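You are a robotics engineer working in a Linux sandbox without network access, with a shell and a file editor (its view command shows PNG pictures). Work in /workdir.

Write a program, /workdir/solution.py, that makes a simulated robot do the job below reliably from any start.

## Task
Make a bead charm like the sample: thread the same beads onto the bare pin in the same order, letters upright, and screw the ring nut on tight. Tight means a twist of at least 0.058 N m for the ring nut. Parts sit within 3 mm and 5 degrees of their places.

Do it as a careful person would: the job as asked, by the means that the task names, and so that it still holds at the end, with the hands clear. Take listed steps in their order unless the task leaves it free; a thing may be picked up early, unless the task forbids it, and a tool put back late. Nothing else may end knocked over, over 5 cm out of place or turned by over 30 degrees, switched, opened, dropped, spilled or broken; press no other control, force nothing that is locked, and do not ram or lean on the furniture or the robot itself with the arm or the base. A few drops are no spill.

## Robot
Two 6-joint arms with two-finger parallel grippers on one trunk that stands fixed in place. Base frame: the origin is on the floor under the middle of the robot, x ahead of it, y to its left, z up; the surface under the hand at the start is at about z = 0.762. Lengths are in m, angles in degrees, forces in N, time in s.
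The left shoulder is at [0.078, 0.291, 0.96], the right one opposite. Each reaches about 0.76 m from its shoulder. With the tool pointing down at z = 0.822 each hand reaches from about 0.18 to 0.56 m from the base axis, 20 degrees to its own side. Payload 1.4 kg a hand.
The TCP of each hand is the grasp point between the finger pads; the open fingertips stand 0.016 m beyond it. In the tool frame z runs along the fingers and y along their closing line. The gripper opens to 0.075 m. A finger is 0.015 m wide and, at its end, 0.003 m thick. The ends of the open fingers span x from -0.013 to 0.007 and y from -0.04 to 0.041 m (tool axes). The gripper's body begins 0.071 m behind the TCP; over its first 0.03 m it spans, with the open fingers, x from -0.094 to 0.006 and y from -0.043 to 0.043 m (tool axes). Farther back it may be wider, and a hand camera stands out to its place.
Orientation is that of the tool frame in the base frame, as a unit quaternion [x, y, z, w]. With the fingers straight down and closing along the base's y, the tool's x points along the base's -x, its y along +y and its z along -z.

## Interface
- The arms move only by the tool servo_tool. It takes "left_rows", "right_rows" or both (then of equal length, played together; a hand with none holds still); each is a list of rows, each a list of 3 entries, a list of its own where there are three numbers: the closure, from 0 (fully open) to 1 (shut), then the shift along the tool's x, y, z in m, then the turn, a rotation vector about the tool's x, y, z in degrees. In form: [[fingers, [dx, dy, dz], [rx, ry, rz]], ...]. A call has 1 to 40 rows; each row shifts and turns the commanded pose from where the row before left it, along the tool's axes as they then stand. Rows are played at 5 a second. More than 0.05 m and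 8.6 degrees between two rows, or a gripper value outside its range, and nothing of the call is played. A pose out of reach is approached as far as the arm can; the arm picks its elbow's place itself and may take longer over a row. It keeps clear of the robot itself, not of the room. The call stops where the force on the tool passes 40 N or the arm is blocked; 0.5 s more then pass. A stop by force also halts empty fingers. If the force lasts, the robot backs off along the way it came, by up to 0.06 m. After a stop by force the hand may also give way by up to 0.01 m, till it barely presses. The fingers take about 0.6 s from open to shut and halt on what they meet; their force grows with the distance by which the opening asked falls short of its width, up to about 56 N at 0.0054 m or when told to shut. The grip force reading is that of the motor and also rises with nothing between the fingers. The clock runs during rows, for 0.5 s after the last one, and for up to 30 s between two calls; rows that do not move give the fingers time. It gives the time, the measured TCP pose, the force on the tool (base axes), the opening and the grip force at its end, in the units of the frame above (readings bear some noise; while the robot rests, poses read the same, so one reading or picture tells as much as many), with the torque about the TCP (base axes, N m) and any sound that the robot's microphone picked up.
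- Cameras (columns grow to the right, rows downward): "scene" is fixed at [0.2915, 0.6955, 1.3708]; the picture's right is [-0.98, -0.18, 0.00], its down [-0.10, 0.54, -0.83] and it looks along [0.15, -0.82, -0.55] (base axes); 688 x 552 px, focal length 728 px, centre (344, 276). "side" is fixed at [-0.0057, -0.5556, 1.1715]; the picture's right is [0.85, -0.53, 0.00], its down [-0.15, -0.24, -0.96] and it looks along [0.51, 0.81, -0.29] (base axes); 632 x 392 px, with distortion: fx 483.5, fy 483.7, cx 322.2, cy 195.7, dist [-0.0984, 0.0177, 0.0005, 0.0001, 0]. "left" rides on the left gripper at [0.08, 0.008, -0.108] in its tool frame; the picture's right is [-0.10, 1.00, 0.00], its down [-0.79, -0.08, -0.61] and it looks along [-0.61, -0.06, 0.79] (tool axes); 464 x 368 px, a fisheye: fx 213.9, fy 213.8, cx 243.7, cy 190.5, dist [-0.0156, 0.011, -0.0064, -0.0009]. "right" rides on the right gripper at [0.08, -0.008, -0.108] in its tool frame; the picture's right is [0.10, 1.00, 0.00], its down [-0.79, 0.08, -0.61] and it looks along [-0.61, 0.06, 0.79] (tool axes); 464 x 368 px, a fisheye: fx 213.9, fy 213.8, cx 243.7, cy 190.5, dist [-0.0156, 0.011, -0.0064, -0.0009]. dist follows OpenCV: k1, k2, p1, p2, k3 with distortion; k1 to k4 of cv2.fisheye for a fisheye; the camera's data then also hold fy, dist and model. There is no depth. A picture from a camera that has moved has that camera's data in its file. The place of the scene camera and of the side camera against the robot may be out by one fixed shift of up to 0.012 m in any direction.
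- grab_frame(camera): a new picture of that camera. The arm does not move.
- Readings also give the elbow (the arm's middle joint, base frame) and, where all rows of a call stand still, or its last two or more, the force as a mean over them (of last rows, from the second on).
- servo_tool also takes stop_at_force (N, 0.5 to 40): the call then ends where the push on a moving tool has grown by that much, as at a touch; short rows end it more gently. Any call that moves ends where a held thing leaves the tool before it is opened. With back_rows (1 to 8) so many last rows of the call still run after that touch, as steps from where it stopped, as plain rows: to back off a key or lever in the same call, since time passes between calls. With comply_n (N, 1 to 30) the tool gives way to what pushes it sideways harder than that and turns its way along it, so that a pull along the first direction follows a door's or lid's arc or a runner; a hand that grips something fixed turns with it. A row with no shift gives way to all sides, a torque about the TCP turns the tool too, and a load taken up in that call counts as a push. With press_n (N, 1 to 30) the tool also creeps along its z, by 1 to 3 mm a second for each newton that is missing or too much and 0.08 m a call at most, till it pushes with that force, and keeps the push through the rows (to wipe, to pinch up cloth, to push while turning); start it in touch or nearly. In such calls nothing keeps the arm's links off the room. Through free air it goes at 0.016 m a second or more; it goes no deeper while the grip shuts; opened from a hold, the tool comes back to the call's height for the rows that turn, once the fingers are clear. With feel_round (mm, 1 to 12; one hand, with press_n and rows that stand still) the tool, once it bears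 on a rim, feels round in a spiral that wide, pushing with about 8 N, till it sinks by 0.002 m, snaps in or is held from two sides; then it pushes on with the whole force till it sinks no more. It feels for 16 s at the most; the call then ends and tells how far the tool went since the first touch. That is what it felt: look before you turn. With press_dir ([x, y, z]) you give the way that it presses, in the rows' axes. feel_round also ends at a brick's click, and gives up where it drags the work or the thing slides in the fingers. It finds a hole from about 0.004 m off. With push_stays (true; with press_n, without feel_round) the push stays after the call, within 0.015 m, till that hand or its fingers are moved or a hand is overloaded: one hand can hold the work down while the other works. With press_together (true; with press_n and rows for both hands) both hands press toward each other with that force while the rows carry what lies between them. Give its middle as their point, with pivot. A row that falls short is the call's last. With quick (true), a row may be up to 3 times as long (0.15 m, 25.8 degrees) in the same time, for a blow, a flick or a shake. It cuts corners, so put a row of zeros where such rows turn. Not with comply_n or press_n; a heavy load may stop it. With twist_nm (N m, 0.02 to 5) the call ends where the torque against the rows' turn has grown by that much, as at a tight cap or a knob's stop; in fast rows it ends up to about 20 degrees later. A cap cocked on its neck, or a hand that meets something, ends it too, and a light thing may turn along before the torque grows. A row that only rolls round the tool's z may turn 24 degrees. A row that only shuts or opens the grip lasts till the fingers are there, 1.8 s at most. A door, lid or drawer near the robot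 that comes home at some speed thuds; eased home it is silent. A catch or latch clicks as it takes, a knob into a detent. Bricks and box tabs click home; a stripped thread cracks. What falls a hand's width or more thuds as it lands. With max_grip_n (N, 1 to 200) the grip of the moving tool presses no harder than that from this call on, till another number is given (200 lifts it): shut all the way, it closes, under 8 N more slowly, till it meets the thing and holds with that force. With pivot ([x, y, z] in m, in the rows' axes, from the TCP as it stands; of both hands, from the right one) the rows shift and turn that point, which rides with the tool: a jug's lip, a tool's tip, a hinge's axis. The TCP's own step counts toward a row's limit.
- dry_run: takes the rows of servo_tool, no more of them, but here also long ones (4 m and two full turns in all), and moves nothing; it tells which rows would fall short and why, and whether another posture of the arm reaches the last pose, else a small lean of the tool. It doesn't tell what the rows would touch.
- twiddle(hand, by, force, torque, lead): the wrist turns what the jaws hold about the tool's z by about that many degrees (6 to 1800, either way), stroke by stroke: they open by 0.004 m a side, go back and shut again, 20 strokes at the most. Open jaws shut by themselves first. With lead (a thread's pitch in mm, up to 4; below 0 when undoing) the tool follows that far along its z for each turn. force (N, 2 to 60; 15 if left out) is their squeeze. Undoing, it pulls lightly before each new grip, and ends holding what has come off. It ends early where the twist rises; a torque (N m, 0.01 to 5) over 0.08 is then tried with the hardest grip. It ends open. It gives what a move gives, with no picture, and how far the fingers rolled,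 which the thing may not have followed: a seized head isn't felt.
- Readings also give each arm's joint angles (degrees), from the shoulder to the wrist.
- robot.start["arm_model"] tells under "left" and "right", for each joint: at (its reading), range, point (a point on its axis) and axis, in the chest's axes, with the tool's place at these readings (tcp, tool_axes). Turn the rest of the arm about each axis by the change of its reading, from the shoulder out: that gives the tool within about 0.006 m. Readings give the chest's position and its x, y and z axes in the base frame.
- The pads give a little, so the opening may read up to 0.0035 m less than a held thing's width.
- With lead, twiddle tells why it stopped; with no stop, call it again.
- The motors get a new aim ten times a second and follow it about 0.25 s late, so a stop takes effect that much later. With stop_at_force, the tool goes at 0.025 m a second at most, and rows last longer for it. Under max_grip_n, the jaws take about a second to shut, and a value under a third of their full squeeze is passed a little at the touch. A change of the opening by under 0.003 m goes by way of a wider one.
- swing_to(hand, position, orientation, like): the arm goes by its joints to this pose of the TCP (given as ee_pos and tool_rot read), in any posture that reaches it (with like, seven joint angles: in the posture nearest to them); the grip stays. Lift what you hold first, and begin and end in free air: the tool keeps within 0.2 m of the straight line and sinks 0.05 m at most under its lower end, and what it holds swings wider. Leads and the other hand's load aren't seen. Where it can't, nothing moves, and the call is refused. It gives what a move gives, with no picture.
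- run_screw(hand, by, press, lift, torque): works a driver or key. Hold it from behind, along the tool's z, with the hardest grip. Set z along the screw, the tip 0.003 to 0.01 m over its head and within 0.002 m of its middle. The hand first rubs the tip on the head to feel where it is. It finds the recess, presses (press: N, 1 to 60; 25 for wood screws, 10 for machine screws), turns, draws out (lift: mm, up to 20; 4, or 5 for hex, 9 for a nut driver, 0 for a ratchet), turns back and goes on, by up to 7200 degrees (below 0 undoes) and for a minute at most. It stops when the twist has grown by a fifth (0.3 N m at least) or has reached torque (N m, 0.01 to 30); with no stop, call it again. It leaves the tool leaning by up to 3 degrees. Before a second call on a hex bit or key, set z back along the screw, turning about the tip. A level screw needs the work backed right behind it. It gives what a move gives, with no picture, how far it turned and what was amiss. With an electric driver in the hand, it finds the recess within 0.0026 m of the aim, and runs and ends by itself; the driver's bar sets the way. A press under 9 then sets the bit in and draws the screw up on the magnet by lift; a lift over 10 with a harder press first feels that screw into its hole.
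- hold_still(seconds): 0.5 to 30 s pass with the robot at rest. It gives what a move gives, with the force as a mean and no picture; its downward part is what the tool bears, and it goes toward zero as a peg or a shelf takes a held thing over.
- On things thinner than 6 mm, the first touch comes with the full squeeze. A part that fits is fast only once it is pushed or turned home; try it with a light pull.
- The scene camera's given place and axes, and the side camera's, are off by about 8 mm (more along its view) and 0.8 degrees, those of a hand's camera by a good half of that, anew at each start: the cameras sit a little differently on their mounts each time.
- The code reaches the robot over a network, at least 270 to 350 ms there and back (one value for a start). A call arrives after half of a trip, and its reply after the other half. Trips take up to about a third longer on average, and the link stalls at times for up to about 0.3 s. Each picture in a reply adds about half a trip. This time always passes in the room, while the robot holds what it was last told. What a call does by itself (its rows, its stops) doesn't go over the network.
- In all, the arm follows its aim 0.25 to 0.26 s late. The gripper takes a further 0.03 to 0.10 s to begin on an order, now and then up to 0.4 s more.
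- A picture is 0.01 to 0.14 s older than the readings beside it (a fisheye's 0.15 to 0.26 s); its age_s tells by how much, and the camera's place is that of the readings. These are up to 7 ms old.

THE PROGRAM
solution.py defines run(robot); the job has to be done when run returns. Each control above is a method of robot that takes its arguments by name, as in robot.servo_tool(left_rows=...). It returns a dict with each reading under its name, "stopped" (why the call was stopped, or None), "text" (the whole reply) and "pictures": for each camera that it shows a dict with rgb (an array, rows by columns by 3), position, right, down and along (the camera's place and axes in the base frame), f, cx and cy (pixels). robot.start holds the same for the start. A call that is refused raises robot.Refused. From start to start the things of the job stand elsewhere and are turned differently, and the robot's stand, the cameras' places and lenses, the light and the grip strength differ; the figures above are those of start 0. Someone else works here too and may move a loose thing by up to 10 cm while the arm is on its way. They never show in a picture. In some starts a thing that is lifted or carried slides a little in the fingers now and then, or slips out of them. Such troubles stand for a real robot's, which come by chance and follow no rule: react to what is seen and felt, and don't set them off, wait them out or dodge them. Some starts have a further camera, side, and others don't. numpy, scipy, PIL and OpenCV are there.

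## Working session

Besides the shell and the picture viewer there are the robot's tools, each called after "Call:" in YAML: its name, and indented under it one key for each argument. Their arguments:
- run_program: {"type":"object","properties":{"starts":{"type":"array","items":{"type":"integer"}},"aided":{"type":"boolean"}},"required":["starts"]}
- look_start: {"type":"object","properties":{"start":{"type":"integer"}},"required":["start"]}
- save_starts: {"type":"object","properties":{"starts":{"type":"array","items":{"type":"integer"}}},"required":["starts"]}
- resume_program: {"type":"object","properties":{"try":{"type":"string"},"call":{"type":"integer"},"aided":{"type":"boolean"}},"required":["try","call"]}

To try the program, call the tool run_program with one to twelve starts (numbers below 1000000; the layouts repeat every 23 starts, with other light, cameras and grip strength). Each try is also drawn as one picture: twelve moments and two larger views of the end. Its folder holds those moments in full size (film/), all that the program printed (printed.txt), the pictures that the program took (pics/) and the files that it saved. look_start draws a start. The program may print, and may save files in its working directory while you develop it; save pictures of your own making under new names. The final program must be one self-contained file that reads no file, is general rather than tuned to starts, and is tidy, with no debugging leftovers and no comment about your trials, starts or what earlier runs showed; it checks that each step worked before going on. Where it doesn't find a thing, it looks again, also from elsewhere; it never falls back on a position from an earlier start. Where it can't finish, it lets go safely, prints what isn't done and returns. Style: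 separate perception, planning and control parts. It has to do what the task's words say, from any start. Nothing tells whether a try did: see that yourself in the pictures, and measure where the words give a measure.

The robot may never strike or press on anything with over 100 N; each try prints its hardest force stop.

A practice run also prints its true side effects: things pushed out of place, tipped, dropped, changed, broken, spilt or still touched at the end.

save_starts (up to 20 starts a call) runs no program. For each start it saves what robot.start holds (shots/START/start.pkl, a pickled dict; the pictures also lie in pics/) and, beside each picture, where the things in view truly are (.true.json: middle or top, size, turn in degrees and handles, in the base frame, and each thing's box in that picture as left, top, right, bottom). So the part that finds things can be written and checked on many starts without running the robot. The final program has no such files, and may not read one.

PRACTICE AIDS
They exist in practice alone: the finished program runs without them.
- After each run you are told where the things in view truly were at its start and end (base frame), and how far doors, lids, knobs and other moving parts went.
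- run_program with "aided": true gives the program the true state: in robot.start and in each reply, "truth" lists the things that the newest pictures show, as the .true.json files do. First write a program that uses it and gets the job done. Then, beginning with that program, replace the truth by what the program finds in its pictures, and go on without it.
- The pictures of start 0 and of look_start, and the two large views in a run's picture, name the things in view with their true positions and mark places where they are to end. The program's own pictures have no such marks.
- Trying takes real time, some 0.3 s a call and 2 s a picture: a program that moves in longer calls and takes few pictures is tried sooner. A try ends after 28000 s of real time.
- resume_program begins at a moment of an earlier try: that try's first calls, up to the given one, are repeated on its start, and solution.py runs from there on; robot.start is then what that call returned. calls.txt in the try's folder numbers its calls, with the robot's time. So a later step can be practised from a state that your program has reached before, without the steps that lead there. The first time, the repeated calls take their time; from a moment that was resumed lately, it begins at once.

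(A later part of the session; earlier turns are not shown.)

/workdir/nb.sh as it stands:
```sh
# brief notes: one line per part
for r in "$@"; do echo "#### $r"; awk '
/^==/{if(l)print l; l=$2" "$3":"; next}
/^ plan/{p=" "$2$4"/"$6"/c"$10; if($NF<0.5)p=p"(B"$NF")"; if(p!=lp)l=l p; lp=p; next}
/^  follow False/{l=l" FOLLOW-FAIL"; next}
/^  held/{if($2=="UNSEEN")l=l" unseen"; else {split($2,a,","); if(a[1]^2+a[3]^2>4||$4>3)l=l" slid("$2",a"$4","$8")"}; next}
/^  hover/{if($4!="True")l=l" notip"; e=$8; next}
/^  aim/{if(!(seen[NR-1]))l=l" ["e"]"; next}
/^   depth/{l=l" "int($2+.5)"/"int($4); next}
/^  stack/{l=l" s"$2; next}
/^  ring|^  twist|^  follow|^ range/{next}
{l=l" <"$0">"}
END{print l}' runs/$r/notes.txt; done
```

```bash
cd /workdir && sh nb.sh 022_start9 022_start19 022_start21 022_start22 | cut -c1-1400
```

```text
#### 022_start9
 < read btEKAMwp 0.20> <survey t 41.50 tip 9.7,15.1 btEKAMwp things 15 missing []>
black disc: L80/40/c1.6 L80/40/c1.5 [-1.2,-0.3,0.7] 9/8 10/10 s-0.95 s0.52
teal barrel: L-40/35/c0.0 L-40/35/c0.1 [0.8,0.4,1.2] 0/0 [-0.4,-0.3,2.9] 1/4 [0.2,-0.6,3.5] 0/3 [-0.1,0.0,3.3] -1/0 [-1.7,0.7,4.8] 7/11 8/11 8/11 s-0.95 s0.32
green letter: L-119/35/c0.4 L-117/35/c0.5 [2.5,-0.3,0.4] 1/0 [2.2,-0.2,5.0] 7/10 8/11 8/11 s-0.96 s0.60
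yellow letter: L-68/35r-10/c11.7 L-79/35r-10*/c29.5 < > set_down> R-56/-20/c8.1 R-54/-15/c10.1 slid(-0.4,-0.1,-2.5,a0,t90) unseen unseen unseen unseen [-4.6,-0.2,-0.5] unseen 1/0 unseen [-2.9,-0.2,-2.3] unseen 1/-2 unseen [-3.4,-0.2,-1.0] unseen 2/0 unseen [-3.2,0.4,-1.3] unseen 6/5 unseen 11/10 s-0.96 s-0.86 < > look_at> s0.44
orange letter: L80/35/c0.5 [0.4,0.1,0.8] 3/3 7/7 9/9 s-0.74 s0.61
pink letter: L-53/35r-10/c8.4 L-59/40r-10/c6.5 [-2.7,0.6,0.8] 0/0 [-1.6,0.2,3.7] -1/0 [-2.8,1.2,2.1] 0/0 [-1.3,0.8,4.5] 4/9 9/14 9/14 s-0.76 s0.71
white disc: L73/35/c0.4 L72/35/c3.3 slid(-1.8,-2.3,-2.5,a0,t32) [-1.1,-0.9,2.0] 5/6 6/7 6/7 [-0.3,-0.1,1.9] 0/0 [-1.0,-0.4,0.7] 4/4 7/7 7/7 s0.78 s0.61
purple round: L-20/35/c0.1 L-20/35/c0.2 [-1.0,-0.1,1.6] -1/0 [-1.3,-0.2,1.7] 6/7 9/10 9/10 s0.04 s0.65
ring nut: L-35/30/c1.9 L-38/30/c2.8 [1.4,0.5,2.8] -3/-1 [1.5,1.0,2.7] -1/0 [2.6,0.7,2.8] -2/0 [1.6,1.0,3.0] -1/0 [1.1,0.8,2.7] -1/0 [1.4,0.7,3.4] -1/0 [1.4,0.6,3.3] -4/-2 [1.8,0.6,3.2] -1/0 [2.0,0.1,3.4] -2/0 [2.1,0.2,2.5] 2/4 [0.2,-0.0,1.3] -2/-7 notip [-7.7,1.3,-2.5] 0/-7 notip [-8.2,1.4,-3.3] -3/-7 notip [-9.5,0.0,-1.7] -2/-7 [-1.7,-0.5,-3.4] 1/-7 [-0.7,-0.2,-11.4] 0/-12 <!! thread Setback the pin doesn't go into the hole> < > recover> < > set_down> <!! travel Setback stopped in row 13 (left hand): the arm was blocked; the commanded pose is now the measured one> < > look_at> < > sweep> < > sweep> L-64/35r10*/c26.1 < gone> R76/50r-10/c14.1 L-39/35r10*/c38.2(B0.41) R134/-20r-20/c24.0 L-78/40r10/c14.1 L-80/40r10*/c38.5 < > set_down> L-15/30/c1.3 L-101/35/c6.3(B0.44) L81/-15r10/c22.4 L-63/35/c6.1 L-73/45*/c32.7 <!! check_load Setback the ring nut isn't held as it should be> < > recover> < > look_at> L-97/35/c2.1(B0.37) L76/-15/c20.5 R85/45/c9.4 < gone> L-114/35/c7.9(B0.27) < gone> L52/35/c8.6(B0.32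) L-89/35*/c38.5(B0.41) L84/-15/c20.3 L-97/35/c13.5 L77/-15/c21.0 L-74/35/c19.8 L-96/45*/c34.8 <!! approach Setback no steady view of the ring nut> < > recover> L-96/45*/c29.5 L-107/-20/c21.0 <  ROUTE 3 28.1,22.0,52.0> L-99/35/c15.0 L87/-20r10/c28.4 L-69/35/c22.9 L85/-15r-20/c23.8 L-78/40/c18.4 L-91/40*/c34.9 < > set_down> L-5/30/c8.5 < gone> L-101/35/c1.1(B0.29) L89/-20r10/c23.2 L-71/
#### 022_start19
 < read btEKAMwp 0.11> <survey t 39.70 tip -8.7,-9.4 btEKAMwp things 15 missing []>
black disc: R10/35/c0.2 R10/35/c0.0 [-2.7,-0.1,0.6] 0/0 [-2.5,-0.3,3.9] -1/0 [-2.3,0.0,3.9] 6/9 12/15 s-0.95 s0.61
teal barrel: R20/45/c1.6 R20/45/c2.3 [-0.4,-0.8,0.9] 6/8 9/11 s-0.95 s0.35
green letter: R-2/35/c0.0 R0/35/c0.2 [-1.7,-0.1,1.1] 6/7 9/10 9/10 s-0.95 s0.57
yellow letter: R102/40/c0.3 R102/40/c0.9 unseen [-1.4,-0.2,1.3] 0/0 [-2.0,-0.2,3.5] -1/0 [-1.8,-0.8,1.7] 4/5 7/8 10/11 s-0.95 s0.50
orange letter: L-8/35/c0.1 L-7/35/c0.1 unseen [-4.4,0.2,2.3] -1/0 [-5.0,0.6,4.5] -2/0 [-5.4,0.3,4.6] -2/0 [-4.8,0.5,3.8] -1/0 [-4.4,0.1,4.3] 6/10 13/17 s-0.86 s0.47
pink letter: R74/-5r-20*/c32.7 R77/-10r-20*/c43.7 <!! pick Setback the fingers can't get down to the pink letter bead> < > recover> L67/-15r-20*/c44.9 L74/-15r-20*/c46.4 <!! pick Setback the fingers can't get down to the pink letter bead> < > recover> R65/-15r-20*/c51.5 R65/-15r-20*/c54.8 <!! check_load Setback the pink letter bead isn't held as it should be> < > recover> < > look_at> < > sweep> < > sweep> R89/35/c2.3 R84/35/c3.2 [-7.4,-1.1,4.0] -3/0 [-7.9,-1.1,5.0] -2/0 [-8.1,-1.6,4.0] -1/0 [-8.2,-0.4,5.2] -3/0 [-8.1,-0.9,4.4] -1/0 [-8.1,-0.7,5.0] -2/0 [-7.3,-1.7,5.8] -3/0 [-7.2,-1.7,5.9] -3/0 [-7.1,-0.7,7.5] -4/0 [-6.8,0.1,5.6] -2/0 [-6.8,-0.5,6.7] -4/0 [-5.4,-0.5,5.3] -3/0 [-8.0,-1.5,6.1] -3/0 [-8.2,-0.6,4.7] -2/0 [-7.9,-1.0,6.8] -4/0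 [-8.3,-1.3,4.4] -2/0 <!! thread Setback the pin doesn't go into the hole> < > recover> < > set_down> R30/40/c0.2 R32/45/c1.8 [0.1,-0.6,-0.0] 5/5 8/9 8/9 s-0.81 s0.67
white disc: L-10/35/c5.5 L-10/35/c0.3 <!! check_load Setback the white disc bead isn't held as it should be> < > recover> L-28/35/c112.5(B0.46) L-29/35/c10.4 FOLLOW-FAIL <!! check_load Setback the white disc bead isn't held as it should be> < > recover> R38/35/c47.1(B0.44) < gone> < > look_at> L10/40/c1.4(B0.44) L10/40/c1.4 <!! check_load Setback the white disc bead isn't held as it should be> < > recover> < > look_at> < > sweep> < > sweep> L-20/40/c5.6 L-20/40/c1.3 slid(-1.7,-0.3,-2.0,a0,t2) slid(2.0,-0.7,2.1,a0,t0) [-9.7,0.3,4.9] -3/0 [-11.8,-0.6,3.7] 1/5 [-10.6,-1.2,3.8] 1/4 [-10.8,-0.2,3.8] -2/0 [-10.2,-1.0,4.0] -3/-1 [-10.0,-0.7,4.5] 3/6 9/13 s0.44 s-0.42 < > look_at> s-0.48 < > look_at> < > sweep> < > sweep> R20/45/c3.4 R20/45/c1.8 [-4.2,-0.7,1.5] 0/0 [-4.3,-0.2,3.9] 0/0 [-4.0,0.4,2.5] 4/6 12/14 s0.51 s0.70
purple round: R40/35/c0.0 [0.3,0.2,1.5] 0/0 [0.2,-0.5,4.3] 4/6 8/10 8/10 s0.09 < > jog> s0.01 s0.73
ring nut: R-19/30r10/c6.9 R-13/30r10/c9.4 <!! check_load Setback the ring nut isn't held as it should be> < > recover> < > look_at> <  ROUTE 1 14.3,6.3,10.4> R67/35/c7.3(B0.48) R72/35/c8.0 [-2.6,-0.5,3.2] -1/0 [-2.5,-0.7,3.9] -1/0 [-3.1,-0.4,-0.0] -2/0 [-3.0,-0.3,4.0] -1/0 [-2.9,-0.8,3.6] -1/0 [-3.5,0.1,3.2] -1/0 [-2.8,-0.9,3.9] -1/0 [-3.3,-0.5,3.4] -1/0 [-2.4,-0.9,3.4] -1/0 [-3.3,-0.8,4.0] -1/0 [-2.8,-0.1,3.6] -1/0 [-2.5,-1.2,3.9] 2/4 [-3.7,-0.6,0.2] -2/-7 [-1.4,2.1,-0.3] 1/-7 [-0.6,2.3,0.5] 0/-7 [0.4,2.4,0.6] 0/-7 <!! thread Setback the pin doesn't go into the hole> < > recover> < > set_down> <!! travel Setback stopped in row 12 (right hand): the arm was blocked; the commanded pose is now the measured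 one> < > look_at> < > sweep> < > sweep> R5/10r20*/c34.3(B0.40) R3/10r20*/c43.7(B0.40) < > set_down> R-46/35r10/c2.6 R-50/-20r20*/c30.6 < gone> L-20/35/c0.1(B0.34) R151/-20r-20/c23.0 L-29/35/c6.1 L-33/45r10*/c30.8 <  TOUCH 6.90> < > set_down> L-44/35/c0.0 < gone> R43/35/c0.8(B0.32) < gone> L-84/35/c7.1(B0.24) L-152/-15/c20.7(B0.48) R68/35/c6.1 L-124/40r10*/c36.9 < gone> L-11/35/c0.1(B0.24) R71/-10/c26.3(B0.36) L-26/35r10*/c42.1(B0.48) L-142/-20r-10/c22.9 < gone> <!! approach Setback no steady view of the ring nut> < > recover> R17/35/c0.1(B0.35) L-162/-15r10/c13.3 R-47/35/c6.6 R-50/35r10/c35.4 <!! pick Setback the fingers can't get down to the ring nut> < > recover> R135/30/c29.8
#### 022_start21
 < read btEKAMwp 0.20> <survey t 41.10 tip 1.6,-15.8 btEKAMwp things 14 missing []>
black disc: R30/35/c0.0 R30/35/c0.1 [-0.1,-0.3,0.9] 1/0 [-0.4,-0.4,2.8] 4/5 7/9 7/9 s-0.95 s0.65
teal barrel: R40/35/c0.0 unseen [-0.4,-0.4,1.6] 5/6 10/11 s-0.95 s0.17
green letter: L-9/35/c15.3 < gone> L-5/30/c6.1(B0.43) < gone> L17/40/c88.7(B0.38) < gone> L19/35/c73.4(B0.35) <!! travel Setback stopped in row 4 (left hand): the arm was blocked; the commanded pose is now the measured one> < > recover> L9/40/c82.6(B0.35) < gone> < > look_at> < > sweep> < > sweep> L12/40*/c21.8 L10/40*/c22.3 < > set_down> L-15/35/c0.0 L-45/35/c5.5 L-45/35/c0.1 [-3.8,-0.3,2.9] -1/0 [-3.0,0.2,3.3] -1/0 [-5.9,-0.5,5.1] -3/0 [-2.6,-0.0,1.1] 0/0 [-3.1,0.4,0.3] 0/0 [-3.2,0.3,2.7] 0/0 [-3.5,0.2,-0.9] 1/0 [-4.0,0.5,-0.8] 1/0 [-3.2,0.7,-0.7] 4/3 12/11 s-0.95 s0.67
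yellow letter: R125/40/c2.1 unseen [0.5,-0.4,0.1] 6/6 10/10 s-0.95 s0.57
orange letter: L-39/35/c0.0 L-37/35/c0.1 [-3.9,-0.3,1.1] -1/0 [-3.9,0.6,2.5] -1/0 [-4.6,0.3,-0.4] -1/-3 [-3.1,0.1,1.7] 0/0 [-4.0,0.4,3.0] -1/0 [-3.7,1.4,0.5] 1/0 [-3.3,1.1,3.0] 1/4 [-3.9,1.4,4.1] 5/9 12/16 s-0.79 s0.65
pink letter: L-14/35/c0.1 L-15/35/c0.1 [-1.3,0.1,0.1] 0/0 [-0.2,0.9,1.5] 0/0 [-1.4,-0.4,-0.7] 2/0 [-0.8,0.1,1.2] 0/0 [-0.8,0.6,4.1] 0/2 [-0.7,0.8,0.3] 9/11 9/11 9/11 s-0.82 s0.71
white disc: R20/35/c0.0 < gone> R30/35/c0.0(B0.42) R30/35/c0.0 [-0.4,0.3,2.9] -1/-1 [0.4,-0.2,4.4] -3/0 [-0.2,-1.3,2.0] 9/10 s-0.47 s0.70
purple round: R50/35/c0.0 [0.9,-0.2,1.0] 1/0 [0.7,0.3,3.4] -1/0 [0.5,-0.4,1.9] -4/-4 [0.7,-0.5,0.2] 3/4 6/6 11/11 s-0.09 s0.71
ring nut: L-32/40/c1.0 L-27/40/c1.3 [-8.4,0.8,5.9] -4/0 [-8.3,1.0,6.4] -4/0 [-9.2,0.8,8.2] -4/0 [-7.0,1.3,5.4] -5/0 [-9.4,0.4,8.1] -3/0 [-7.2,-0.1,5.5] -4/0 [-6.6,0.6,5.7] -5/0 [-9.5,0.3,8.5] -4/0 [-7.2,0.6,6.2] -6/0 [-9.1,1.5,7.9] -4/0 [-8.5,0.9,7.3] -3/0 [-6.8,1.1,5.1] -5/0 [-7.5,1.3,7.3] -7/0 [-8.5,1.4,8.1] -2/0 [-6.3,1.1,5.5] -4/0 [-9.0,1.1,7.7] -3/0 <!! thread Setback the pin doesn't go into the hole> < > recover> < > set_down> <!! travel Setback the arm was held back> < > look_at> < > sweep> < > sweep> L-1/35/c0.1(B0.46) < gone> R2/35/c0.2(B0.27) L87/-10/c26.4 L-81/45r10*/c35.1(B0.43) < gone> < > look_at> R50/35/c0.0(B0.35) < gone> < > look_at> R-13/35/c0.3(B0.32) R-24/45r10*/c36.2 < > set_down> R1/35/c0.1 < gone> R71/35/c0.1(B0.33) < gone> L-27/35/c0.1(B0.28) < gone> L-112/35/c0.3(B0.33) R79/-20r-10/c22.0 R55/45*/c35.8 R60/45*/c30.5 <!! check_load Setback the ring nut isn't held as it should be> < > recover> < > look_at> R66/35/c2.5(B0.39) L-137/-20r10/c21.0 L14/35/c6.4 L16/35r-10*/c29.2 <!! pick Setback the fingers can't get down to the ring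 nut> < > recover> R11/35r-10/c24.6 R9/35r-10/c25.2 <!! check_load Setback the ring nut isn't held as it should be> < > recover> < > look_at> R-29/35/c0.7(B0.35) R-34/35*/c34.6 <!! check_load Setback the ring nut isn't held as it should be> < > recover> < > look_at> L-53/35/c0.2(B0.42) R155/-20r-10/c23.0 R25/35/c7.7 R34/35r10*/c29.8 
#### 022_start22
 < read btEKAMwp 0.21> <survey t 38.80 tip 6.2,-1.9 btEKAMwp things 14 missing []>
black disc: R60/35/c0.0 <  TOUCH 6.00> [3.4,0.4,-0.1] 1/0 [2.4,-0.0,2.3] 0/0 [3.4,0.7,-0.2] 3/3 6/5 7/6 [3.0,0.2,1.0] 0/-2 [3.1,-0.2,0.8] -1/-2 [3.6,-0.6,-0.2] 0/0 [2.9,0.2,2.2] 0/0 [2.5,0.2,0.3] 1/0 [2.3,0.4,2.5] -1/0 [2.6,0.9,2.2] -1/0 [2.6,0.2,2.5] -1/0 [2.1,-0.1,1.7] 0/1 [2.5,0.6,0.9] -3/-4 [3.0,0.2,1.4] -1/-2 [2.8,0.3,0.4] 0/-1 [2.3,0.2,1.2] 0/0 <!! thread Setback the pin doesn't go into the hole> < > recover> < > set_down> R30/35/c0.0 R30/35/c0.2 [-3.1,-0.6,3.2] 2/6 [-2.8,-0.4,3.3] -1/0 [-3.9,-1.1,5.1] -3/0 [-3.8,-0.7,3.3] -1/0 [-3.1,-0.6,5.0] -3/0 [-2.5,0.0,1.7] 0/2 [-2.9,-0.4,3.8] -2/0 [-3.3,-0.3,3.6] -2/1 [-2.2,-0.1,2.3] -1/0 [-3.7,-0.4,5.2] 0/4 [-2.7,-1.3,3.7] -2/0 [-3.0,-0.8,2.5] -1/0 [-2.7,-0.2,3.7] -1/0 [-2.8,-0.8,2.0] 0/0 [-3.0,-1.4,3.4] -1/0 [-2.7,0.0,2.1] -1/-1 <!! thread Setback the pin doesn't go into the hole> < > recover> < > set_down> R30/35/c0.0 R30/35/c0.1 [-1.8,-0.6,3.4] -1/0 [-2.5,-0.5,3.2] -1/0 [-3.2,-0.0,5.1] -3/0 [-2.4,-0.2,3.0] 0/2 [-2.0,-0.3,1.7] 0/0 [-2.0,0.0,3.2] -1/0 [-1.2,-0.1,1.5] 0/0 [-2.8,-0.5,4.6] 1/5 [-1.5,-0.2,1.9] 0/0 [-2.6,0.8,4.6] -2/0 [-2.9,-0.1,2.7] 1/4 [-2.0,-0.4,3.1] -2/0 [-2.7,-0.4,2.7] 0/0 [-2.1,-0.1,2.0] 0/0 [-2.4,-0.3,5.1] -3/0 [-2.1,0.2,3.5] -1/0 <!! thread Setback the pin doesn't go into the hole> < > recover> < > set_down> R30/35/c0.0 [-1.8,-1.0,2.6] 3/5 7/9 9/11 s0.43 < > jog> s-0.96 s0.63
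teal barrel: L-20/35/c0.0 L-20/35/c0.1 [-4.3,0.8,3.2] -2/0 [-4.5,-0.1,3.7] -2/0 [-4.2,0.5,4.0] -3/0 [-3.9,0.8,3.7] 1/5 [-4.4,0.8,2.6] -2/0 [-4.1,0.6,4.0] -2/0 [-4.6,0.7,4.5] -3/0 [-4.4,0.1,3.3] -2/0 [-4.3,-0.1,5.4] -4/0 [-4.7,0.2,3.4] -1/0 [-4.1,0.5,2.4] -2/0 [-3.8,0.3,2.1] -1/0 [-4.2,0.3,3.2] -1/1 [-4.3,0.5,3.5] -2/0 [-4.4,0.8,4.9] -3/0 [-4.6,0.3,1.0] 2/4 <!! thread Setback the pin doesn't go into the hole> < > recover> < > set_down> L-30/35/c0.0 L-30/35/c0.1 [-2.0,0.3,2.9] -1/0 [-2.1,0.4,4.2] -2/0 [-1.6,1.2,3.0] 2/4 [-1.3,0.7,2.4] 3/5 8/11 9/12 s-0.96 s0.11
green letter: L-88/35r-10/c2.6 L-87/35r-10/c2.6 [-1.0,-0.3,4.5] 4/5 8/9 8/9 s-0.96 s0.62
yellow letter: L40/35/c0.2 L43/35/c0.5 unseen [-3.9,0.6,2.4] -1/0 [-4.3,0.6,2.1] -1/0 [-4.5,0.6,2.6] -1/0 [-4.8,0.4,2.7] -2/0 [-4.1,0.6,2.8] -1/0 [-4.1,0.4,3.2] -2/0 [-4.0,0.4,2.8] -1/0 [-4.6,0.8,3.9] 8/11 8/11 8/11 s-0.95 s0.67
orange letter: R-0/40/c0.9 R5/40/c1.7 [-1.9,-0.6,1.9] 3/5 9/11 9/11 s-0.77 s0.46
pink letter: L80/45r-10/c7.9 L88/40r-10*/c30.1 < > set_down> L29/-15/c6.1 L31/-15/c6.5 <!! pick Setback the fingers can't get down to the pink letter bead> < > recover> L42/-15/c15.2 L41/-15/c15.6 <  TOUCH 6.40> [-0.4,0.7,0.1] 7/7 11/11 s-0.84 s0.65
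white disc: L-70/35/c0.0 L-70/35/c0.1 <  TOUCH 6.90> <!! check_load Setback the white disc bead isn't held as it should be> < > recover> < > look_at> R70/35/c0.0 R70/35/c0.2 [1.8,0.5,-0.2] 1/0 [2.4,0.0,2.7] 4/6 6/7 9/11 s0.62 < > jog> s-0.44 s0.66
purple round: L-50/45/c1.1 L-50/45/c1.0 [-1.6,0.2,1.6] -1/0 [-1.9,0.9,0.9] 0/0 [-1.4,0.7,0.8] 2/3 [-1.5,0.8,2.0] 0/0 [-1.3,-0.1,1.4] 3/4 9/10 9/10 s-0.22 s0.68
ring nut: R-16/35/c0.1 R-12/35/c0.6 unseen unseen slid(-1.5,-0.4,-1.8,a0,t3) [-6.2,-1.3,7.6] -4/0 [-7.3,-1.2,7.0] unseen -3/0 unseen [-5.9,0.0,7.4] unseen -3/0 unseen [-4.2,-0.4,4.5] unseen -3/0 unseen [-5.6,-0.1,5.7] unseen -2/0 unseen [-3.8,0.2,4.1] -6/0 [-6.5,0.3,7.0] -4/0 [-5.5,-0.5,5.5] -7/0 [-8.5,-0.5,8.4] -4/0 [-4.3,-0.3,5.2] -2/0 [-7.6,-0.8,8.7] -5/0 [-4.9,-1.3,5.3] -5/0 unseen [-8.5,-0.3,7.1] -5/0 [-5.1,-0.8,5.6] -4/0 [-4.7,-0.1,5.4] -4/0 [-6.0,-0.4,5.5] -8/0 <!! thread Setback the pin doesn't go into the hole> < > recover> < > set_down> R30/35/c0.0 R25/35/c0.5 unseen [-1.6,-0.6,5.2] -3/0 unseen [-4.1,-1.4,6.6] -1/0 [0.2,0.4,1.8] -4/0 unseen [-2.0,-1.0,6.1] -4/0 [-3.4,0.1,6.7] unseen 0/4 unseen [-1.9,-0.8,4.4] unseen 0/4 unseen [-2.9,-0.3,5.4] unseen 2/4 unseen [-0.9,-0.2,2.6] unseen -2/-5 unseen [-0.1,0.4,0.7] unseen -5/-7 unseen notip unseen [-6.7,-1.5,1.6] unseen -2/-6 unseen notip unseen [-5.8,-1.9,1.7] unseen -3/-7 unseen [-4.9,-1.5,1.2] unseen -5/-7 unseen [-4.1,-1.7,0.3] -3/-7 notip [-12.7,-3.1,-0.3] -5/-7 unseen [-11.1,-2.6,-0.5] -2/-6 [-9.1,-2.1,0.4] -1/-6 <!! thread Setback the pin doesn't go into the hole> < > recover> < > set_down> <  ROUTE 3 -10.6,-10.6,69.4> <!! travel Setback stopped in row 13 (right hand): the arm was blocked; the commanded pose is now the measured one> < > look_at> < > sweep> < > sweep> L-13/30r10/c17.0 L2/45r10*/c34.5 < > set_down>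 <!
```

```bash
cd /workdir && cat src/20_view.py src/24_match.py
```

```text
# ======================================================================================
# Perception: single pictures
# ======================================================================================

def step(x):
    return np.clip(0.5 + x / 2, 0, 1).astype(np.float32)


def grown(mask, pixels):
    disc = cv2.getStructuringElement(cv2.MORPH_ELLIPSE, (2 * pixels + 1, 2 * pixels + 1))
    return cv2.dilate(mask.astype(np.uint8), disc) > 0


def sample(image, pixels):
    flat = np.ascontiguousarray(pixels, np.float32).reshape(-1, 2)
    padded = np.resize(flat, (-(-len(flat) // 1000), 1000, 2))
    values = cv2.remap(image, padded, None, cv2.INTER_LINEAR, borderMode=cv2.BORDER_REPLICATE)
    return values.reshape(-1, *image.shape[2:])[:len(flat)].reshape(pixels.shape[:-1] + image.shape[2:])


def tones_of(rgb):
    log = np.log(np.maximum(rgb, 0) + 8)
    return np.stack([log[..., 0] - log[..., 1], log[..., 2] - log[..., 1], log.mean(-1)], -1)


class View:
    """One picture of a hand's camera, with its lens, its colours and the best estimate of its pose."""

    def __init__(self, picture, opening):
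        self.rgb = np.asarray(picture["rgb"], np.float32)
        self.focal = np.array([picture["f"], picture.get("fy", picture["f"])])
        self.centre = np.array([picture["cx"], picture["cy"]]) - 0.5
        self.fisheye = picture.get("model") == "fisheye"
        self.dist = np.asarray(picture.get("dist", np.zeros(4)))
        axes = np.array([picture["right"], picture["down"], picture["along"]]).T
        self.pose = Pose(np.array(picture["position"]), from_rotvec(to_rotvec(axes)))
        self.opening = opening
        self.clear = self.framed = self.shows(np.dstack(np.indices(self.rgb.shape[:2])[::-1]))
        tones = tones_of(cv2.GaussianBlur(self.rgb, (0, 0), 0.5))
        red, blue, bright = tones.transpose(2, 0, 1)
        wood = (red > 0.14) & (red < 0.45) & (blue < -0.15) & (blue > -0.55) & (bright > 4.0)
        self.wood_tone = np.median(tones[wood], axis=0) if wood.sum() > 1500 else np.float32([0.24, -0.30, 4.9])
        self.tones = tones - self.wood_tone

    def _bend(self, r):
        k, r2 = self.dist, r * r
        return 1 + r2 * (k[0] + r2 * (k[1] + self.fisheye * r2 * (k[2] + r2 * k[3])))

    def project(self, points, pose=None):
        pose = pose or self.pose
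        v = (np.asarray(points) - pose.p) @ pose.R
        off = np.maximum(np.hypot(v[..., 0], v[..., 1]), 1e-9)
        angle = np.minimum(np.arctan2(off, v[..., 2]), 1.5)
        r = angle if self.fisheye else np.minimum(np.tan(angle), 2)
        return self.centre + self.focal * v[..., :2] * (r * self._bend(r) / off)[..., None]

    def rays(self, pixels):
        """Directions in the camera's own axes."""
        m = (np.asarray(pixels, float) - self.centre) / self.focal
        bent = r = np.maximum(np.linalg.norm(m, axis=-1, keepdims=True), 1e-9)
        for _ in range(5):
            r = bent / self._bend(r)
        angle = r if self.fisheye else np.arctan(r)
        return np.concatenate([m / bent * np.sin(angle), np.cos(angle)], -1)

    def at_height(self, ray, z):
        direction = self.pose.R @ ray
        return self.pose.p + direction * (z - self.pose.p[2]) / min(direction[2], -1e-3)

    def scale(self, point):
        """Pixels per metre at a point."""
        return self.focal[0] / norm(point - self.pose.p)

    def shows(self, pixels, margin=2.0):
        height, width = self.rgb.shape[:2]
        inside = np.all((pixels >= margin) & (pixels <= (width - 1 - margin, height - 1 - margin)), axis=-1)
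        return inside & (np.linalg.norm((pixels - self.centre) / self.focal, axis=-1) < 1.06 - margin / self.focal[0])

    def is_clear(self, pixels):
        return sample(self.clear.astype(np.float32), pixels) > 0.99

    def hide_hand(self, mount):
        """Leave out the pixels that the camera's own hand covers."""
        covered = np.zeros(self.rgb.shape[:2], np.uint8)
        pieces = [finger[:, k:k + 2].reshape(-1, 3) for finger in finger_sections(self.opening, FINGER_Z)
                  for k in range(len(FINGER_Z) - 1)]
        pieces.append(MM * np.array(list(product((-94, 8), np.linspace(-54, 54, 7), (-66, -100, -200)))))
        for piece in pieces:
            outline = cv2.convexHull(np.round(16 * self.project(piece, mount)).astype(np.int32))
            cv2.fillConvexPoly(covered, outline, 1, shift=4)
        self.clear = self.framed & ~grown(covered, 2)

    def likeness(self, hue, window=np.s_[:]):
        """For each pixel, from 0 to 1, how much it looks like the hue and unlike its possible surroundings."""
        chroma, bright = self.tones[window][..., :2], self.tones[window][..., 2]
        if hue in ("black", "white", "board"):
            own = np.float32(COLOURS.get(hue, BOARD)[:2])
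            neutral = step((0.2 - np.linalg.norm(chroma - own, axis=-1)) / 0.08)
            not_pink = step((0.1 - (chroma - own) @ np.float32([0.7, 0.7])) / 0.04)
            return neutral * {"black": step((-0.45 - bright) / 0.15), "white": step((bright - 0.14) / 0.12) * not_pink,
                              "board": step((0.33 - np.abs(bright + 0.1)) / 0.08)}[hue]
        if hue == "wood":
            return step((0.15 - np.linalg.norm(chroma, axis=-1)) / 0.05) * step((bright + 0.55) / 0.1)
        rivals = [WOOD, BOARD, PAPER] + [tone for name, tone in COLOURS.items() if HUES[name] != hue]
        rate = np.zeros_like(bright)
        for own in (np.float32(tone[:2]) for name, tone in COLOURS.items() if HUES[name] == hue):
            gaps = own - np.float32(rivals)[:, :2]
            normals = gaps / np.sum(gaps * gaps, axis=1, keepdims=True)
            nearest = (normals @ chroma.reshape(-1, 2).T - (normals @ own)[:, None]).min(0)
            rate = np.maximum(rate, step((nearest.reshape(rate.shape) + 0.5) / 0.25))
        return rate


@dataclass(eq=False)
class Blob:
    """A patch of one hue; `alone` is the share of its surroundings that is bare table or board."""
    hue: str
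    ray: np.ndarray
    spread: float
    alone: float
    explained: bool = False

    def is_bead_sized(self, distance):
        return 10 * MM < self.spread * distance < 30 * MM


def find_blobs(view):
    ground = np.maximum(view.likeness("wood"), view.likeness("board"))
    likenesses = {hue: view.likeness(hue) for hue in sorted(set(HUES.values()))}
    blobs = []
    for hue, likeness in likenesses.items():
        mask = cv2.morphologyEx(((likeness > 0.5) & view.clear).astype(np.uint8), cv2.MORPH_CLOSE, np.ones((3, 3)))
        for contour in cv2.findContours(mask, cv2.RETR_EXTERNAL, cv2.CHAIN_APPROX_SIMPLE)[0]:
            x, y, width, height = cv2.boundingRect(contour)
            if not (3 <= min(width, height) and max(width, height) <= min(80, 3.5 * min(width, height))):
                continue
            window = np.s_[max(y - 6, 0):y + height + 6, max(x - 6, 0):x + width + 6]
            corner = np.array([window[1].start, window[0].start])
            body = cv2.fillConvexPoly(np.zeros_like(mask[window]), cv2.convexHull(contour - corner), 1) > 0
            fringe, ring = grown(body, 1), grown(body, 5) & ~grown(body, 2) & view.clear[window]
            prevailing = max(likenesses, key=lambda other: likenesses[other][window][body].sum())
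            if prevailing in (hue, "black") and view.clear[window][fringe].all() and ring.any():
                weights = np.where(~grown(~body, 1), 1, likeness[window])[fringe]
                ray = unit(weights @ view.rays(np.argwhere(fringe)[:, ::-1] + corner))
                blobs.append(Blob(hue, ray, np.sqrt(weights.sum()) / view.focal[0], float(ground[window][ring].mean())))
    return blobs


def find_dark_edges(view, pixels, normals, reach):
    """Search along each outward normal for the edge of a dark thing; gives the edges and how clear they are."""
    steps = np.arange(-reach - 2.5, reach + 2.6, 0.5)
    bright = sample(view.tones[..., 2], pixels[:, None] + steps[:, None] * normals[:, None])
    means = ndimage.uniform_filter1d(bright, 3, axis=1)
    inside, outside, middles = means[:, 1:-7], means[:, 7:-1], steps[4:-4]
    rise = np.maximum(outside - inside, 0)
    clarity = step((-0.3 - inside) / 0.15) * (1 - 0.85 * step((-0.3 - outside) / 0.15)) * rise / (rise + 0.09)
    best = np.argmax(clarity * (1 - 0.3 * (middles / reach) ** 2), axis=1)
    offsets = middles[best]
    for _ in range(2):
        fine = offsets[:, None] + np.arange(-2, 2.1, 0.5)
        grey = sample(view.rgb, pixels[:, None] + fine[..., None] * normals[:, None]).sum(-1)
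        slope = np.maximum(np.diff(grey, axis=1), 0) ** 2 + 1e-9
        offsets = (slope * (fine[:, 1:] - 0.25)).sum(1) / slope.sum(1)
    return pixels + offsets[:, None] * normals, clarity[np.arange(len(best)), best]


def finger_edges(opening):
    """Points on the fingers' outlines as the hand's camera sees them, with each one's run and outward side."""
    depths = np.linspace(14, -22, 19) * MM
    here, further = finger_sections(opening, depths), finger_sections(opening, depths - MM)
    points, runs, outward = [], [], []
    for side, finger, next_finger in zip((1, -1), here, further):
        end = np.tile(FINGER_CORNER + side * (opening / 2 + 1.5 * MM) * EY, (3, 1))
        points += [finger[1], finger[2], end]
        runs += [next_finger[1], next_finger[2], end + MM * EY]
        outward += [finger[1] + side * MM * EY, finger[2] - side * MM * EY, end + MM * UP]
    return np.vstack(points), np.vstack(runs), np.vstack(outward)


def fit_mount(views, given):
    """Where the camera truly sits on its hand, from the outline of the fingers."""
    def mount(error):
        return Pose(given.p + error[:3] * MM, from_rotvec(error[3:]) @ given.R)

    outlines, error = [finger_edges(view.opening) for view in views], np.zeros(6)
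    for reach in (18, 12, 7, 4, 3, 2):
        found = []
        for view, outline in zip(views, outlines):
            pixels, run, outward = (view.project(points, mount(error)) for points in outline)
            normals = unit(run - pixels)[:, ::-1] * (1, -1)
            normals *= np.sign(np.sum((outward - pixels) * normals, axis=1, keepdims=True))
            edges, clarity = find_dark_edges(view, pixels, normals, reach)
            found.append((view, outline[0], edges, normals * (clarity * (clarity > 0.4) / (0.1 * reach + 0.1))[:, None]))

        def misfit(trial):
            rows = [np.sum((view.project(points, mount(trial)) - edges) * normals, axis=1)
                    for view, points, edges, normals in found]
            return np.concatenate(rows + [trial / (5, 5, 5, 0.3, 0.3, 0.3)])

        error = least_squares(misfit, error, loss="soft_l1").x
    return mount(error)


# ======================================================================================
# Perception: a part's pose, by drawing the part and matching the drawing to a picture
# ======================================================================================

@dataclass(eq=False)
class Match:
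    """A fitted pose; `cost` ranks fits in one patch, `gain` is the share of the part's contrast that is explained."""
    kind: Kind
    pose: Pose
    cost: float = np.inf
    gain: float = 0.0
    off_colour: float = 0.0

    @property
    def belief(self):
        return self.gain / (1 + (self.off_colour / 0.3) ** 4)


def by_cost(match):
    return match.cost


def by_odds(match):
    """Like `by_cost`, but slow to believe that a part stands on its head."""
    return match.cost * (1.15 if match.pose.axis[2] < -0.5 and not match.kind.shape.is_round else 1)


class Patch:
    """The window of a picture in which a part of some hue is sought, with the ground behind the part filled in."""
    GAMMA, BLUR, INK = 2.2, 1.0, 0.08
    OUTLIER, NOISE = 0.12, 0.3

    def __init__(self, view, centre, radius, hue):
        self.view, self.blur = view, self.BLUR
        middle, size = view.project(centre), radius * view.scale(centre)
        limits = np.array(view.clear.shape[::-1]) - 1
        low, high = (np.clip(middle + side * (size + 6), 0, limits).astype(int) for side in (-1, 1))
        self.window = np.s_[low[1]:high[1] + 1, low[0]:high[0] + 1]
        self.grid = np.dstack(np.mgrid[self.window][::-1]).astype(np.float32)
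        self.offsets = np.float32((self.grid - middle) / size)
        self.near = view.shows(self.grid) & (np.linalg.norm(self.offsets, axis=-1) < 1 + 2 / size)
        light = view.rgb[self.window] ** self.GAMMA
        self.exposure = light.mean() + 1
        self.light = light / self.exposure
        likeness = view.likeness(hue, self.window) * self.near * view.clear[self.window]
        self.colour = unit(np.tensordot(likeness ** 2 * np.exp(-3 * np.sum(self.offsets ** 2, axis=-1)), self.light) + 1e-6)
        like = likeness > 0.5
        if hue in ("black", "white"):
            like &= ~ndimage.binary_propagation(like & grown(~self.near, 1), mask=like)
        own = grown(like, 2) | (np.linalg.norm(self.offsets, axis=-1) * radius < 13.5 * MM)
        self._cut_out(ndimage.binary_fill_holes(own), self.near)

    def _cut_out(self, hidden, matched):
        nearest = ndimage.distance_transform_edt(hidden, return_distances=False, return_indices=True)
        filled = cv2.GaussianBlur(self.light[tuple(nearest)], (0, 0), 0.8)
        self.ground = np.where(hidden[..., None], filled, self.light)[matched]
        self.pixels, self.colours = self.grid[matched], self.light[matched]
        self.weights = (cv2.GaussianBlur(self.light, (0, 0), 1)[matched].mean(1, keepdims=True) + 0.05) ** -0.5 / self.GAMMA
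        u, v = self.offsets[matched].T
        self.shading = np.stack([np.ones_like(u), u, v, u * u, u * v, v * v], axis=1)

    def tighten(self, match, margin=2.5):
        """Take the ground from just outside a match's outline."""
        outside = self._outside(match.kind.shape, match.pose, self.grid.reshape(-1, 2)).min(0).reshape(self.near.shape)
        self._cut_out(outside < margin, self.near & (outside < margin + 2))

    @staticmethod
    def _beyond(polygons, pixels):
        """How far each pixel lies outside each convex polygon, and the polygons' least widths."""
        normals = unit(np.roll(polygons, -1, axis=1) - polygons)[..., ::-1] * (1, -1)
        normals *= np.sign(np.sum((polygons - polygons.mean(1, keepdims=True)) * normals, axis=-1, keepdims=True))
        offsets = np.sum(polygons * normals, axis=-1, keepdims=True)
        widths = (offsets - normals @ polygons.transpose(0, 2, 1)).max(-1).min(-1)
        return (np.float32(normals) @ pixels.T - np.float32(offsets)).max(1), np.float32(widths)[:, None]

    def _outside(self, shape, pose, pixels):
        """How far each pixel lies outside each piece of the shape."""
        outlines = [cv2.convexHull(np.float32(self.view.project(pose.apply(piece)))) for piece in shape.pieces]
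        distances = [self._beyond(outline.reshape(1, -1, 2).astype(float), pixels)[0][0] for outline in outlines]
        if shape.wire is not None:
            x, y = np.float32(self.view.project(pose.apply(shape.wire))).T[..., None]
            nearest = np.sqrt(((x - pixels[:, 0]) ** 2 + (y - pixels[:, 1]) ** 2).min(0))
            distances.append(nearest - WIRE_RADIUS * self.view.scale(pose.p))
        return np.float32(distances)

    def _cover(self, outside):
        x = outside / np.float32(self.blur)
        return 0.5 - 0.5 * np.tanh(x * (0.798 + 0.0357 * x * x))

    def _marks(self, marks, pose):
        """The cover of each of the marks that face the camera."""
        eye, covers = pose.inverse().apply(self.view.pose.p), []
        for normal, polygons in marks:
            if normal @ (eye - polygons[0, 0]) > 0:
                beyond, widths = self._beyond(self.view.project(pose.apply(polygons)), self.pixels)
                covers.append((self._cover(beyond) - self._cover(beyond + widths)).sum(0))
        return covers

    def _paint(self, kind, pose):
        """The part's cover of each pixel, and the picture as the drawing best gives it."""
        outside = self._outside(kind.shape, pose, self.pixels)
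        cover, pieces = self._cover(outside.min(0)), self._cover(outside)
        pieces *= cover / (pieces.sum(0) + 1e-6)
        shading = self.shading[:, :3 if kind.shape is CUBE else 6]
        lit = np.column_stack([piece[:, None] * shading for piece in pieces] + self._marks(kind.shape.faces, pose))
        ink = np.minimum(sum(self._marks(kind.dark_marks, pose), np.zeros_like(cover)), 1)
        layers = np.column_stack([lit * (1 - (1 - self.INK) * ink)[:, None], cover]).astype(float)
        tints = np.vstack([np.tile(self.colour, (lit.shape[1], 1)), unit(np.ones(3))])
        behind = (1 - cover)[:, None] * self.ground
        weighted = (layers * self.weights ** 2).T
        firmness = np.diag(np.r_[np.full(lit.shape[1], 0.02), 0.3 * cover.sum() + 1])
        amounts = np.linalg.solve(weighted @ layers * (tints @ tints.T) + firmness,
                                  np.sum(weighted @ (self.colours - behind) * tints, axis=1))
        return cover, behind + np.maximum(layers @ (amounts[:, None] * tints), 0)

    def _robust(self, errors):
        errors = errors * self.weights
        return errors * (1 + np.sum(errors ** 2, axis=1, keepdims=True) / self.OUTLIER ** 2) ** -0.25 / self.NOISE

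    def misfit(self, kind, pose):
        return self._robust(self.colours - self._paint(kind, pose)[1]).ravel()

    def cost(self, kind, pose):
        return np.sum(self.misfit(kind, pose) ** 2)

    def scan(self, kind, pose, reach):
        """The pose that fits best within a reach, or within a pair of them along the picture's right and down."""
        camera = self.view.pose.R
        across = (shortest_turn(camera[:, 2], pose.p - self.view.pose.p) @ camera).T[:2]
        stride = 2 / self.view.scale(pose.p)
        marks = np.arange(-(np.max(reach) // stride), np.max(reach) // stride + 1) * stride
        shifts = [shift @ across for shift in product(marks, repeat=2) if norm(np.divide(shift, reach)) <= 1]
        return min(map(pose.shifted, shifts), key=lambda trial: self.cost(kind, trial))

    def refine(self, kind, guess, shift, tilt, start=None, rounds=6):
        """Fit the pose, taking the guess as good to `shift` along and to `tilt` about its own axes."""
        spread = np.r_[shift * np.ones(3), tilt * np.array([1, 1, not kind.shape.is_round]), 0.1]
        steps = np.diag([0.1 * MM] * 3 + [0.5] * 3 + [0.03])[spread > 0]

        def pose_at(change):
            self.blur = np.clip(self.BLUR + change[6], 0.6, 1.5)
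            return guess @ Pose(change[:3], from_rotvec(change[3:6]))

        def errors(change):
            return np.r_[self.misfit(kind, pose_at(change)), change / np.maximum(spread, 1e-9)]

        start = start or guess
        change = np.r_[guess.inverse().apply(start.p), to_rotvec(guess.R.T @ start.R), 0] * (spread > 0)
        now = errors(change)
        for _ in range(rounds):
            slopes = np.stack([errors(change + one) - now for one in steps], axis=1)
            move = -np.linalg.solve(slopes.T @ slopes, slopes.T @ now) @ steps
            trials = [(errors(change + share * move), change + share * move) for share in (0.5, 1.3, 3)]
            better, moved = min(trials, key=lambda trial: trial[0] @ trial[0])
            settled = better @ better > now @ now - 0.1
            if better @ better < now @ now:
                now, change = better, moved
            if settled:
                break
        cover = self._paint(kind, pose_at(change))[0] ** 8
        bare = np.sum(self._robust(self.colours - self.ground) ** 2)
        tone = tones_of((self.exposure * cover @ self.colours / (cover.sum() + 1e-6)) ** (1 / self.GAMMA))
        off_colour = norm((tone - self.view.wood_tone - COLOURS[kind.colour])[:2])
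        return Match(kind, pose_at(change), now @ now, 1 - now @ now / (bare + 1e-6), off_colour)


def resting_turns(shape):
    """The ways in which a shape may lie, from pairs of a tilt and the period of its heading."""
    ways = {CUBE: ((0, 90), (20, 360), (180, 90), (90, 360)), NUT: ((0, 180), (90, 360)), BARREL: ((0, 1), (90, 180)),
            DISC: ((0, 1), (25, 360), (90, 180)), ROUND: ((0, 1), (45, 360), (90, 180))}[shape]
    stride = 30 if shape in (DISC, ROUND) else 15
    return [turn(UP, azimuth) @ turn(EX, tilt) for tilt, period in ways for azimuth in range(0, period, stride)]


def lookalike_turns(shape):
    """Turns in a shape's own axes that leave its outline much the same."""
    if shape is NUT:
        return list(turn(UP, np.arange(0, 180, 30)))
    return [*turn(EX, (0, 90, 180, 270)), *turn(EY, (90, 270))] if shape in (CUBE, ROUND) else [np.eye(3)]


def stood_up(R):
    """The upright turn that keeps the heading of the most level of a part's axes."""
    return turn(UP, heading(R[:, 0] if abs(R[2, 0]) < 0.7 else R[:, 1]))


def come_to_rest(shape, R):
    """The nearest turn in which a shape rests on level ground."""
    up = R[2]
    if shape is CUBE:
        resting = np.sign(up) * (np.abs(up) == np.abs(up).max())
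    elif abs(up[2]) > (0.85 if shape is ROUND else 0.6):
        resting = np.sign(up[2]) * UP
    else:
        resting = up if shape in (ROUND, DISC) else unit(up * (1, 1, 0))
    return shortest_turn(R @ resting, UP) @ R


def centred_on_hue(view, hue, point):
    """The point, moved across the line of sight to the middle of the nearest patch of the hue."""
    pixel, size = view.project(point), 11 * MM * view.scale(point)
    window = tuple(slice(max(int(middle - 3 * size), 0), max(int(middle + 3 * size), 0)) for middle in pixel[::-1])
    pixels = np.dstack(np.indices(view.clear.shape)[::-1])[window].reshape(-1, 2)
    likeness = (view.likeness(hue, window) * view.clear[window]).ravel()
    for _ in range(6):
        weights = likeness * np.exp(-np.sum((pixels - pixel) ** 2, axis=1) ** 2 / (1.3 * size) ** 4)
        pixel = (weights @ pixels + pixel) / (weights.sum() + 1)
    only_lit_top_shows = hue == "white"
    return view.pose.apply(view.rays(pixel) * norm(point - view.pose.p)) - 3 * MM * UP * only_lit_top_shows


def recognise(view, kinds, near, tries=5):
    """For each of some kinds of one hue its best match, however it lies, to the thing near a point; best first."""
    hue = HUES[kinds[0].colour]
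    centre = centred_on_hue(view, hue, near)
    patch = Patch(view, centre, max(kind.shape.radius for kind in kinds) + 4 * MM, hue)
    drafts = []
    for kind in kinds:
        middle = centre if kind.shape is NUT else patch.scan(kind, Pose(centre), 4.5 * MM).p
        poses = sorted((Pose(middle - R @ kind.shape.centroid, R) for R in resting_turns(kind.shape)), key=partial(patch.cost, kind))
        draft = min((patch.refine(kind, patch.scan(kind, pose, 2.5 * MM), 4 * MM, 15, rounds=3) for pose in poses[:tries]), key=by_cost)
        turned = [Pose(draft.pose.p, draft.pose.R @ R) for R in lookalike_turns(kind.shape)]
        drafts.append([patch.refine(kind, pose, 4 * MM, 15, rounds=2) for pose in turned])
    patch.tighten(min(sum(drafts, []), key=by_cost))
    finals = [[patch.refine(draft.kind, draft.pose, 4 * MM, 15) for draft in sorted(own, key=by_odds)[:3]] for own in drafts]
    return sorted((min(own, key=by_odds) for own in finals), key=lambda match: -match.belief)


def track(view, kind, guess, reach, tilt, turns=(np.eye(3),)):
    """The best match near a guess, which may be off by any of some turns in its own axes."""
    patch = Patch(view, guess.p, kind.shape.radius + reach + MM, HUES[kind.colour])
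    found = patch.scan(kind, guess, reach)
    drafts = sorted((patch.refine(kind, Pose(found.p, found.R @ R), 3 * MM, tilt, rounds=3) for R in turns), key=by_cost)
    patch.tighten(drafts[0])
    return min((patch.refine(kind, draft.pose, 2 * MM, tilt) for draft in drafts[:3]), key=by_cost)


def on_sight_line(view, point, expected, spread):
    """Of the places that look the same as a point, the likeliest for something expected elsewhere."""
    ray, wanted = (point - view.pose.p) / spread, (expected - view.pose.p) / spread
    return view.pose.p + ray * spread * (ray @ wanted) / (ray @ ray)


def see_held(shot, kind, inside, doubt_turn=False):
    """The pose in the tool's axes of a held part that was last at `inside`; between the pads it can only slide and swivel."""
    shape, last, reach = kind.shape, shot.hand @ inside, 8 * MM
    patch = Patch(shot.view, last.p, shape.radius + reach, HUES[kind.colour])

    def fit(pose, swivel, rounds=6):
        is_closing = np.abs(shot.hand.R[:, 1] @ pose.R) > 0.7
        return patch.refine(kind, pose, np.where(is_closing, 0.7, 2) * MM, np.where(is_closing, swivel, 0), rounds=rounds)

    draft = fit(patch.scan(kind, last, (MM, reach)), 15)
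    patch.tighten(draft)
    kept, swivelled = fit(Pose(draft.pose.p, last.R), 0), fit(draft.pose, 15)
    has_swivelled = angle_between(last.axis, swivelled.pose.axis) > 8 and swivelled.cost < 0.55 * kept.cost
    match = swivelled if has_swivelled else kept
    if doubt_turn and kind.letter:
        other = min((fit(Pose(match.pose.p, match.pose.R @ R), 0) for R in lookalike_turns(shape)), key=by_cost)
        match = other if other.cost < 0.8 * match.cost - 3 else match
    if match.belief < 0.4:
        return inside
    handle = on_sight_line(shot.view, match.pose.apply(shape.handle), last.apply(shape.handle), np.array([1, 1, 2.5]))
    return shot.hand.inverse() @ Pose(handle - match.pose.R @ shape.handle, match.pose.R)


def find_pin_tip(view, expected, reach, headroom=5 * MM):
    """Where the pin ends, near an expected point, and how clearly (0 to 1) its two edges show.

    The picture is resampled in the upright plane through the point, so that the pin is an upright band.
    """
    cell, length = 0.25 * MM, 26 * MM
    if norm(expected - view.pose.p) > 0.35 or unit(view.pose.p - expected)[2] > 0.85:
        return expected, 0.0
    sideways = unit(np.cross(UP, expected - view.pose.p))
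    xs, zs = np.arange(-reach - 5 * MM, reach + 5 * MM, cell), np.arange(-reach - length, reach + headroom, cell)
    points = expected + xs[:, None] * sideways + zs[:, None, None] * UP
    pixels = view.project(points)
    strip = np.log(sample(view.rgb, pixels) + 20)
    pixel = 1 / view.scale(expected) / cell
    across, upward = (np.linalg.norm(ndimage.gaussian_filter(strip, (0.7 * pixel, 0.4 * pixel, 0), order=order), axis=-1) * pixel
                      for order in ((0, 1, 0), (1, 0, 0)))
    across, upward = (view.is_clear(pixels) * slope / (slope + 0.08) for slope in (across, upward))
    half = round(PIN_RADIUS / cell)

    def aside(image, cells):
        return np.roll(image, cells, axis=1), np.roll(image, -cells, axis=1)

    band = np.minimum(*aside(across, half)) - 0.5 * np.minimum(*aside(across, half + round(2.5 * pixel)))
    end = ndimage.uniform_filter1d(upward, half, axis=1) - np.minimum(*aside(upward, 2 * half))
    sums = np.cumsum(band, axis=0)

    def mean_below(distance):
        return (sums - np.roll(sums, round(distance / cell), axis=0)) * cell / distance

    score = mean_below(length) + 0.6 * mean_below(4 * MM) - 0.6 * mean_below(-headroom) + 0.3 * end
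    off = np.hypot(xs, zs[:, None]) / reach
    best = np.unravel_index(np.argmax(np.where(off < 1, score - 0.1 * off ** 2, -1)), score.shape)
    far_rim = THREAD_RADIUS * np.tan(np.arcsin(unit(view.pose.p - expected)[2]))
    return points[best] - far_rim * UP, score[best]
```

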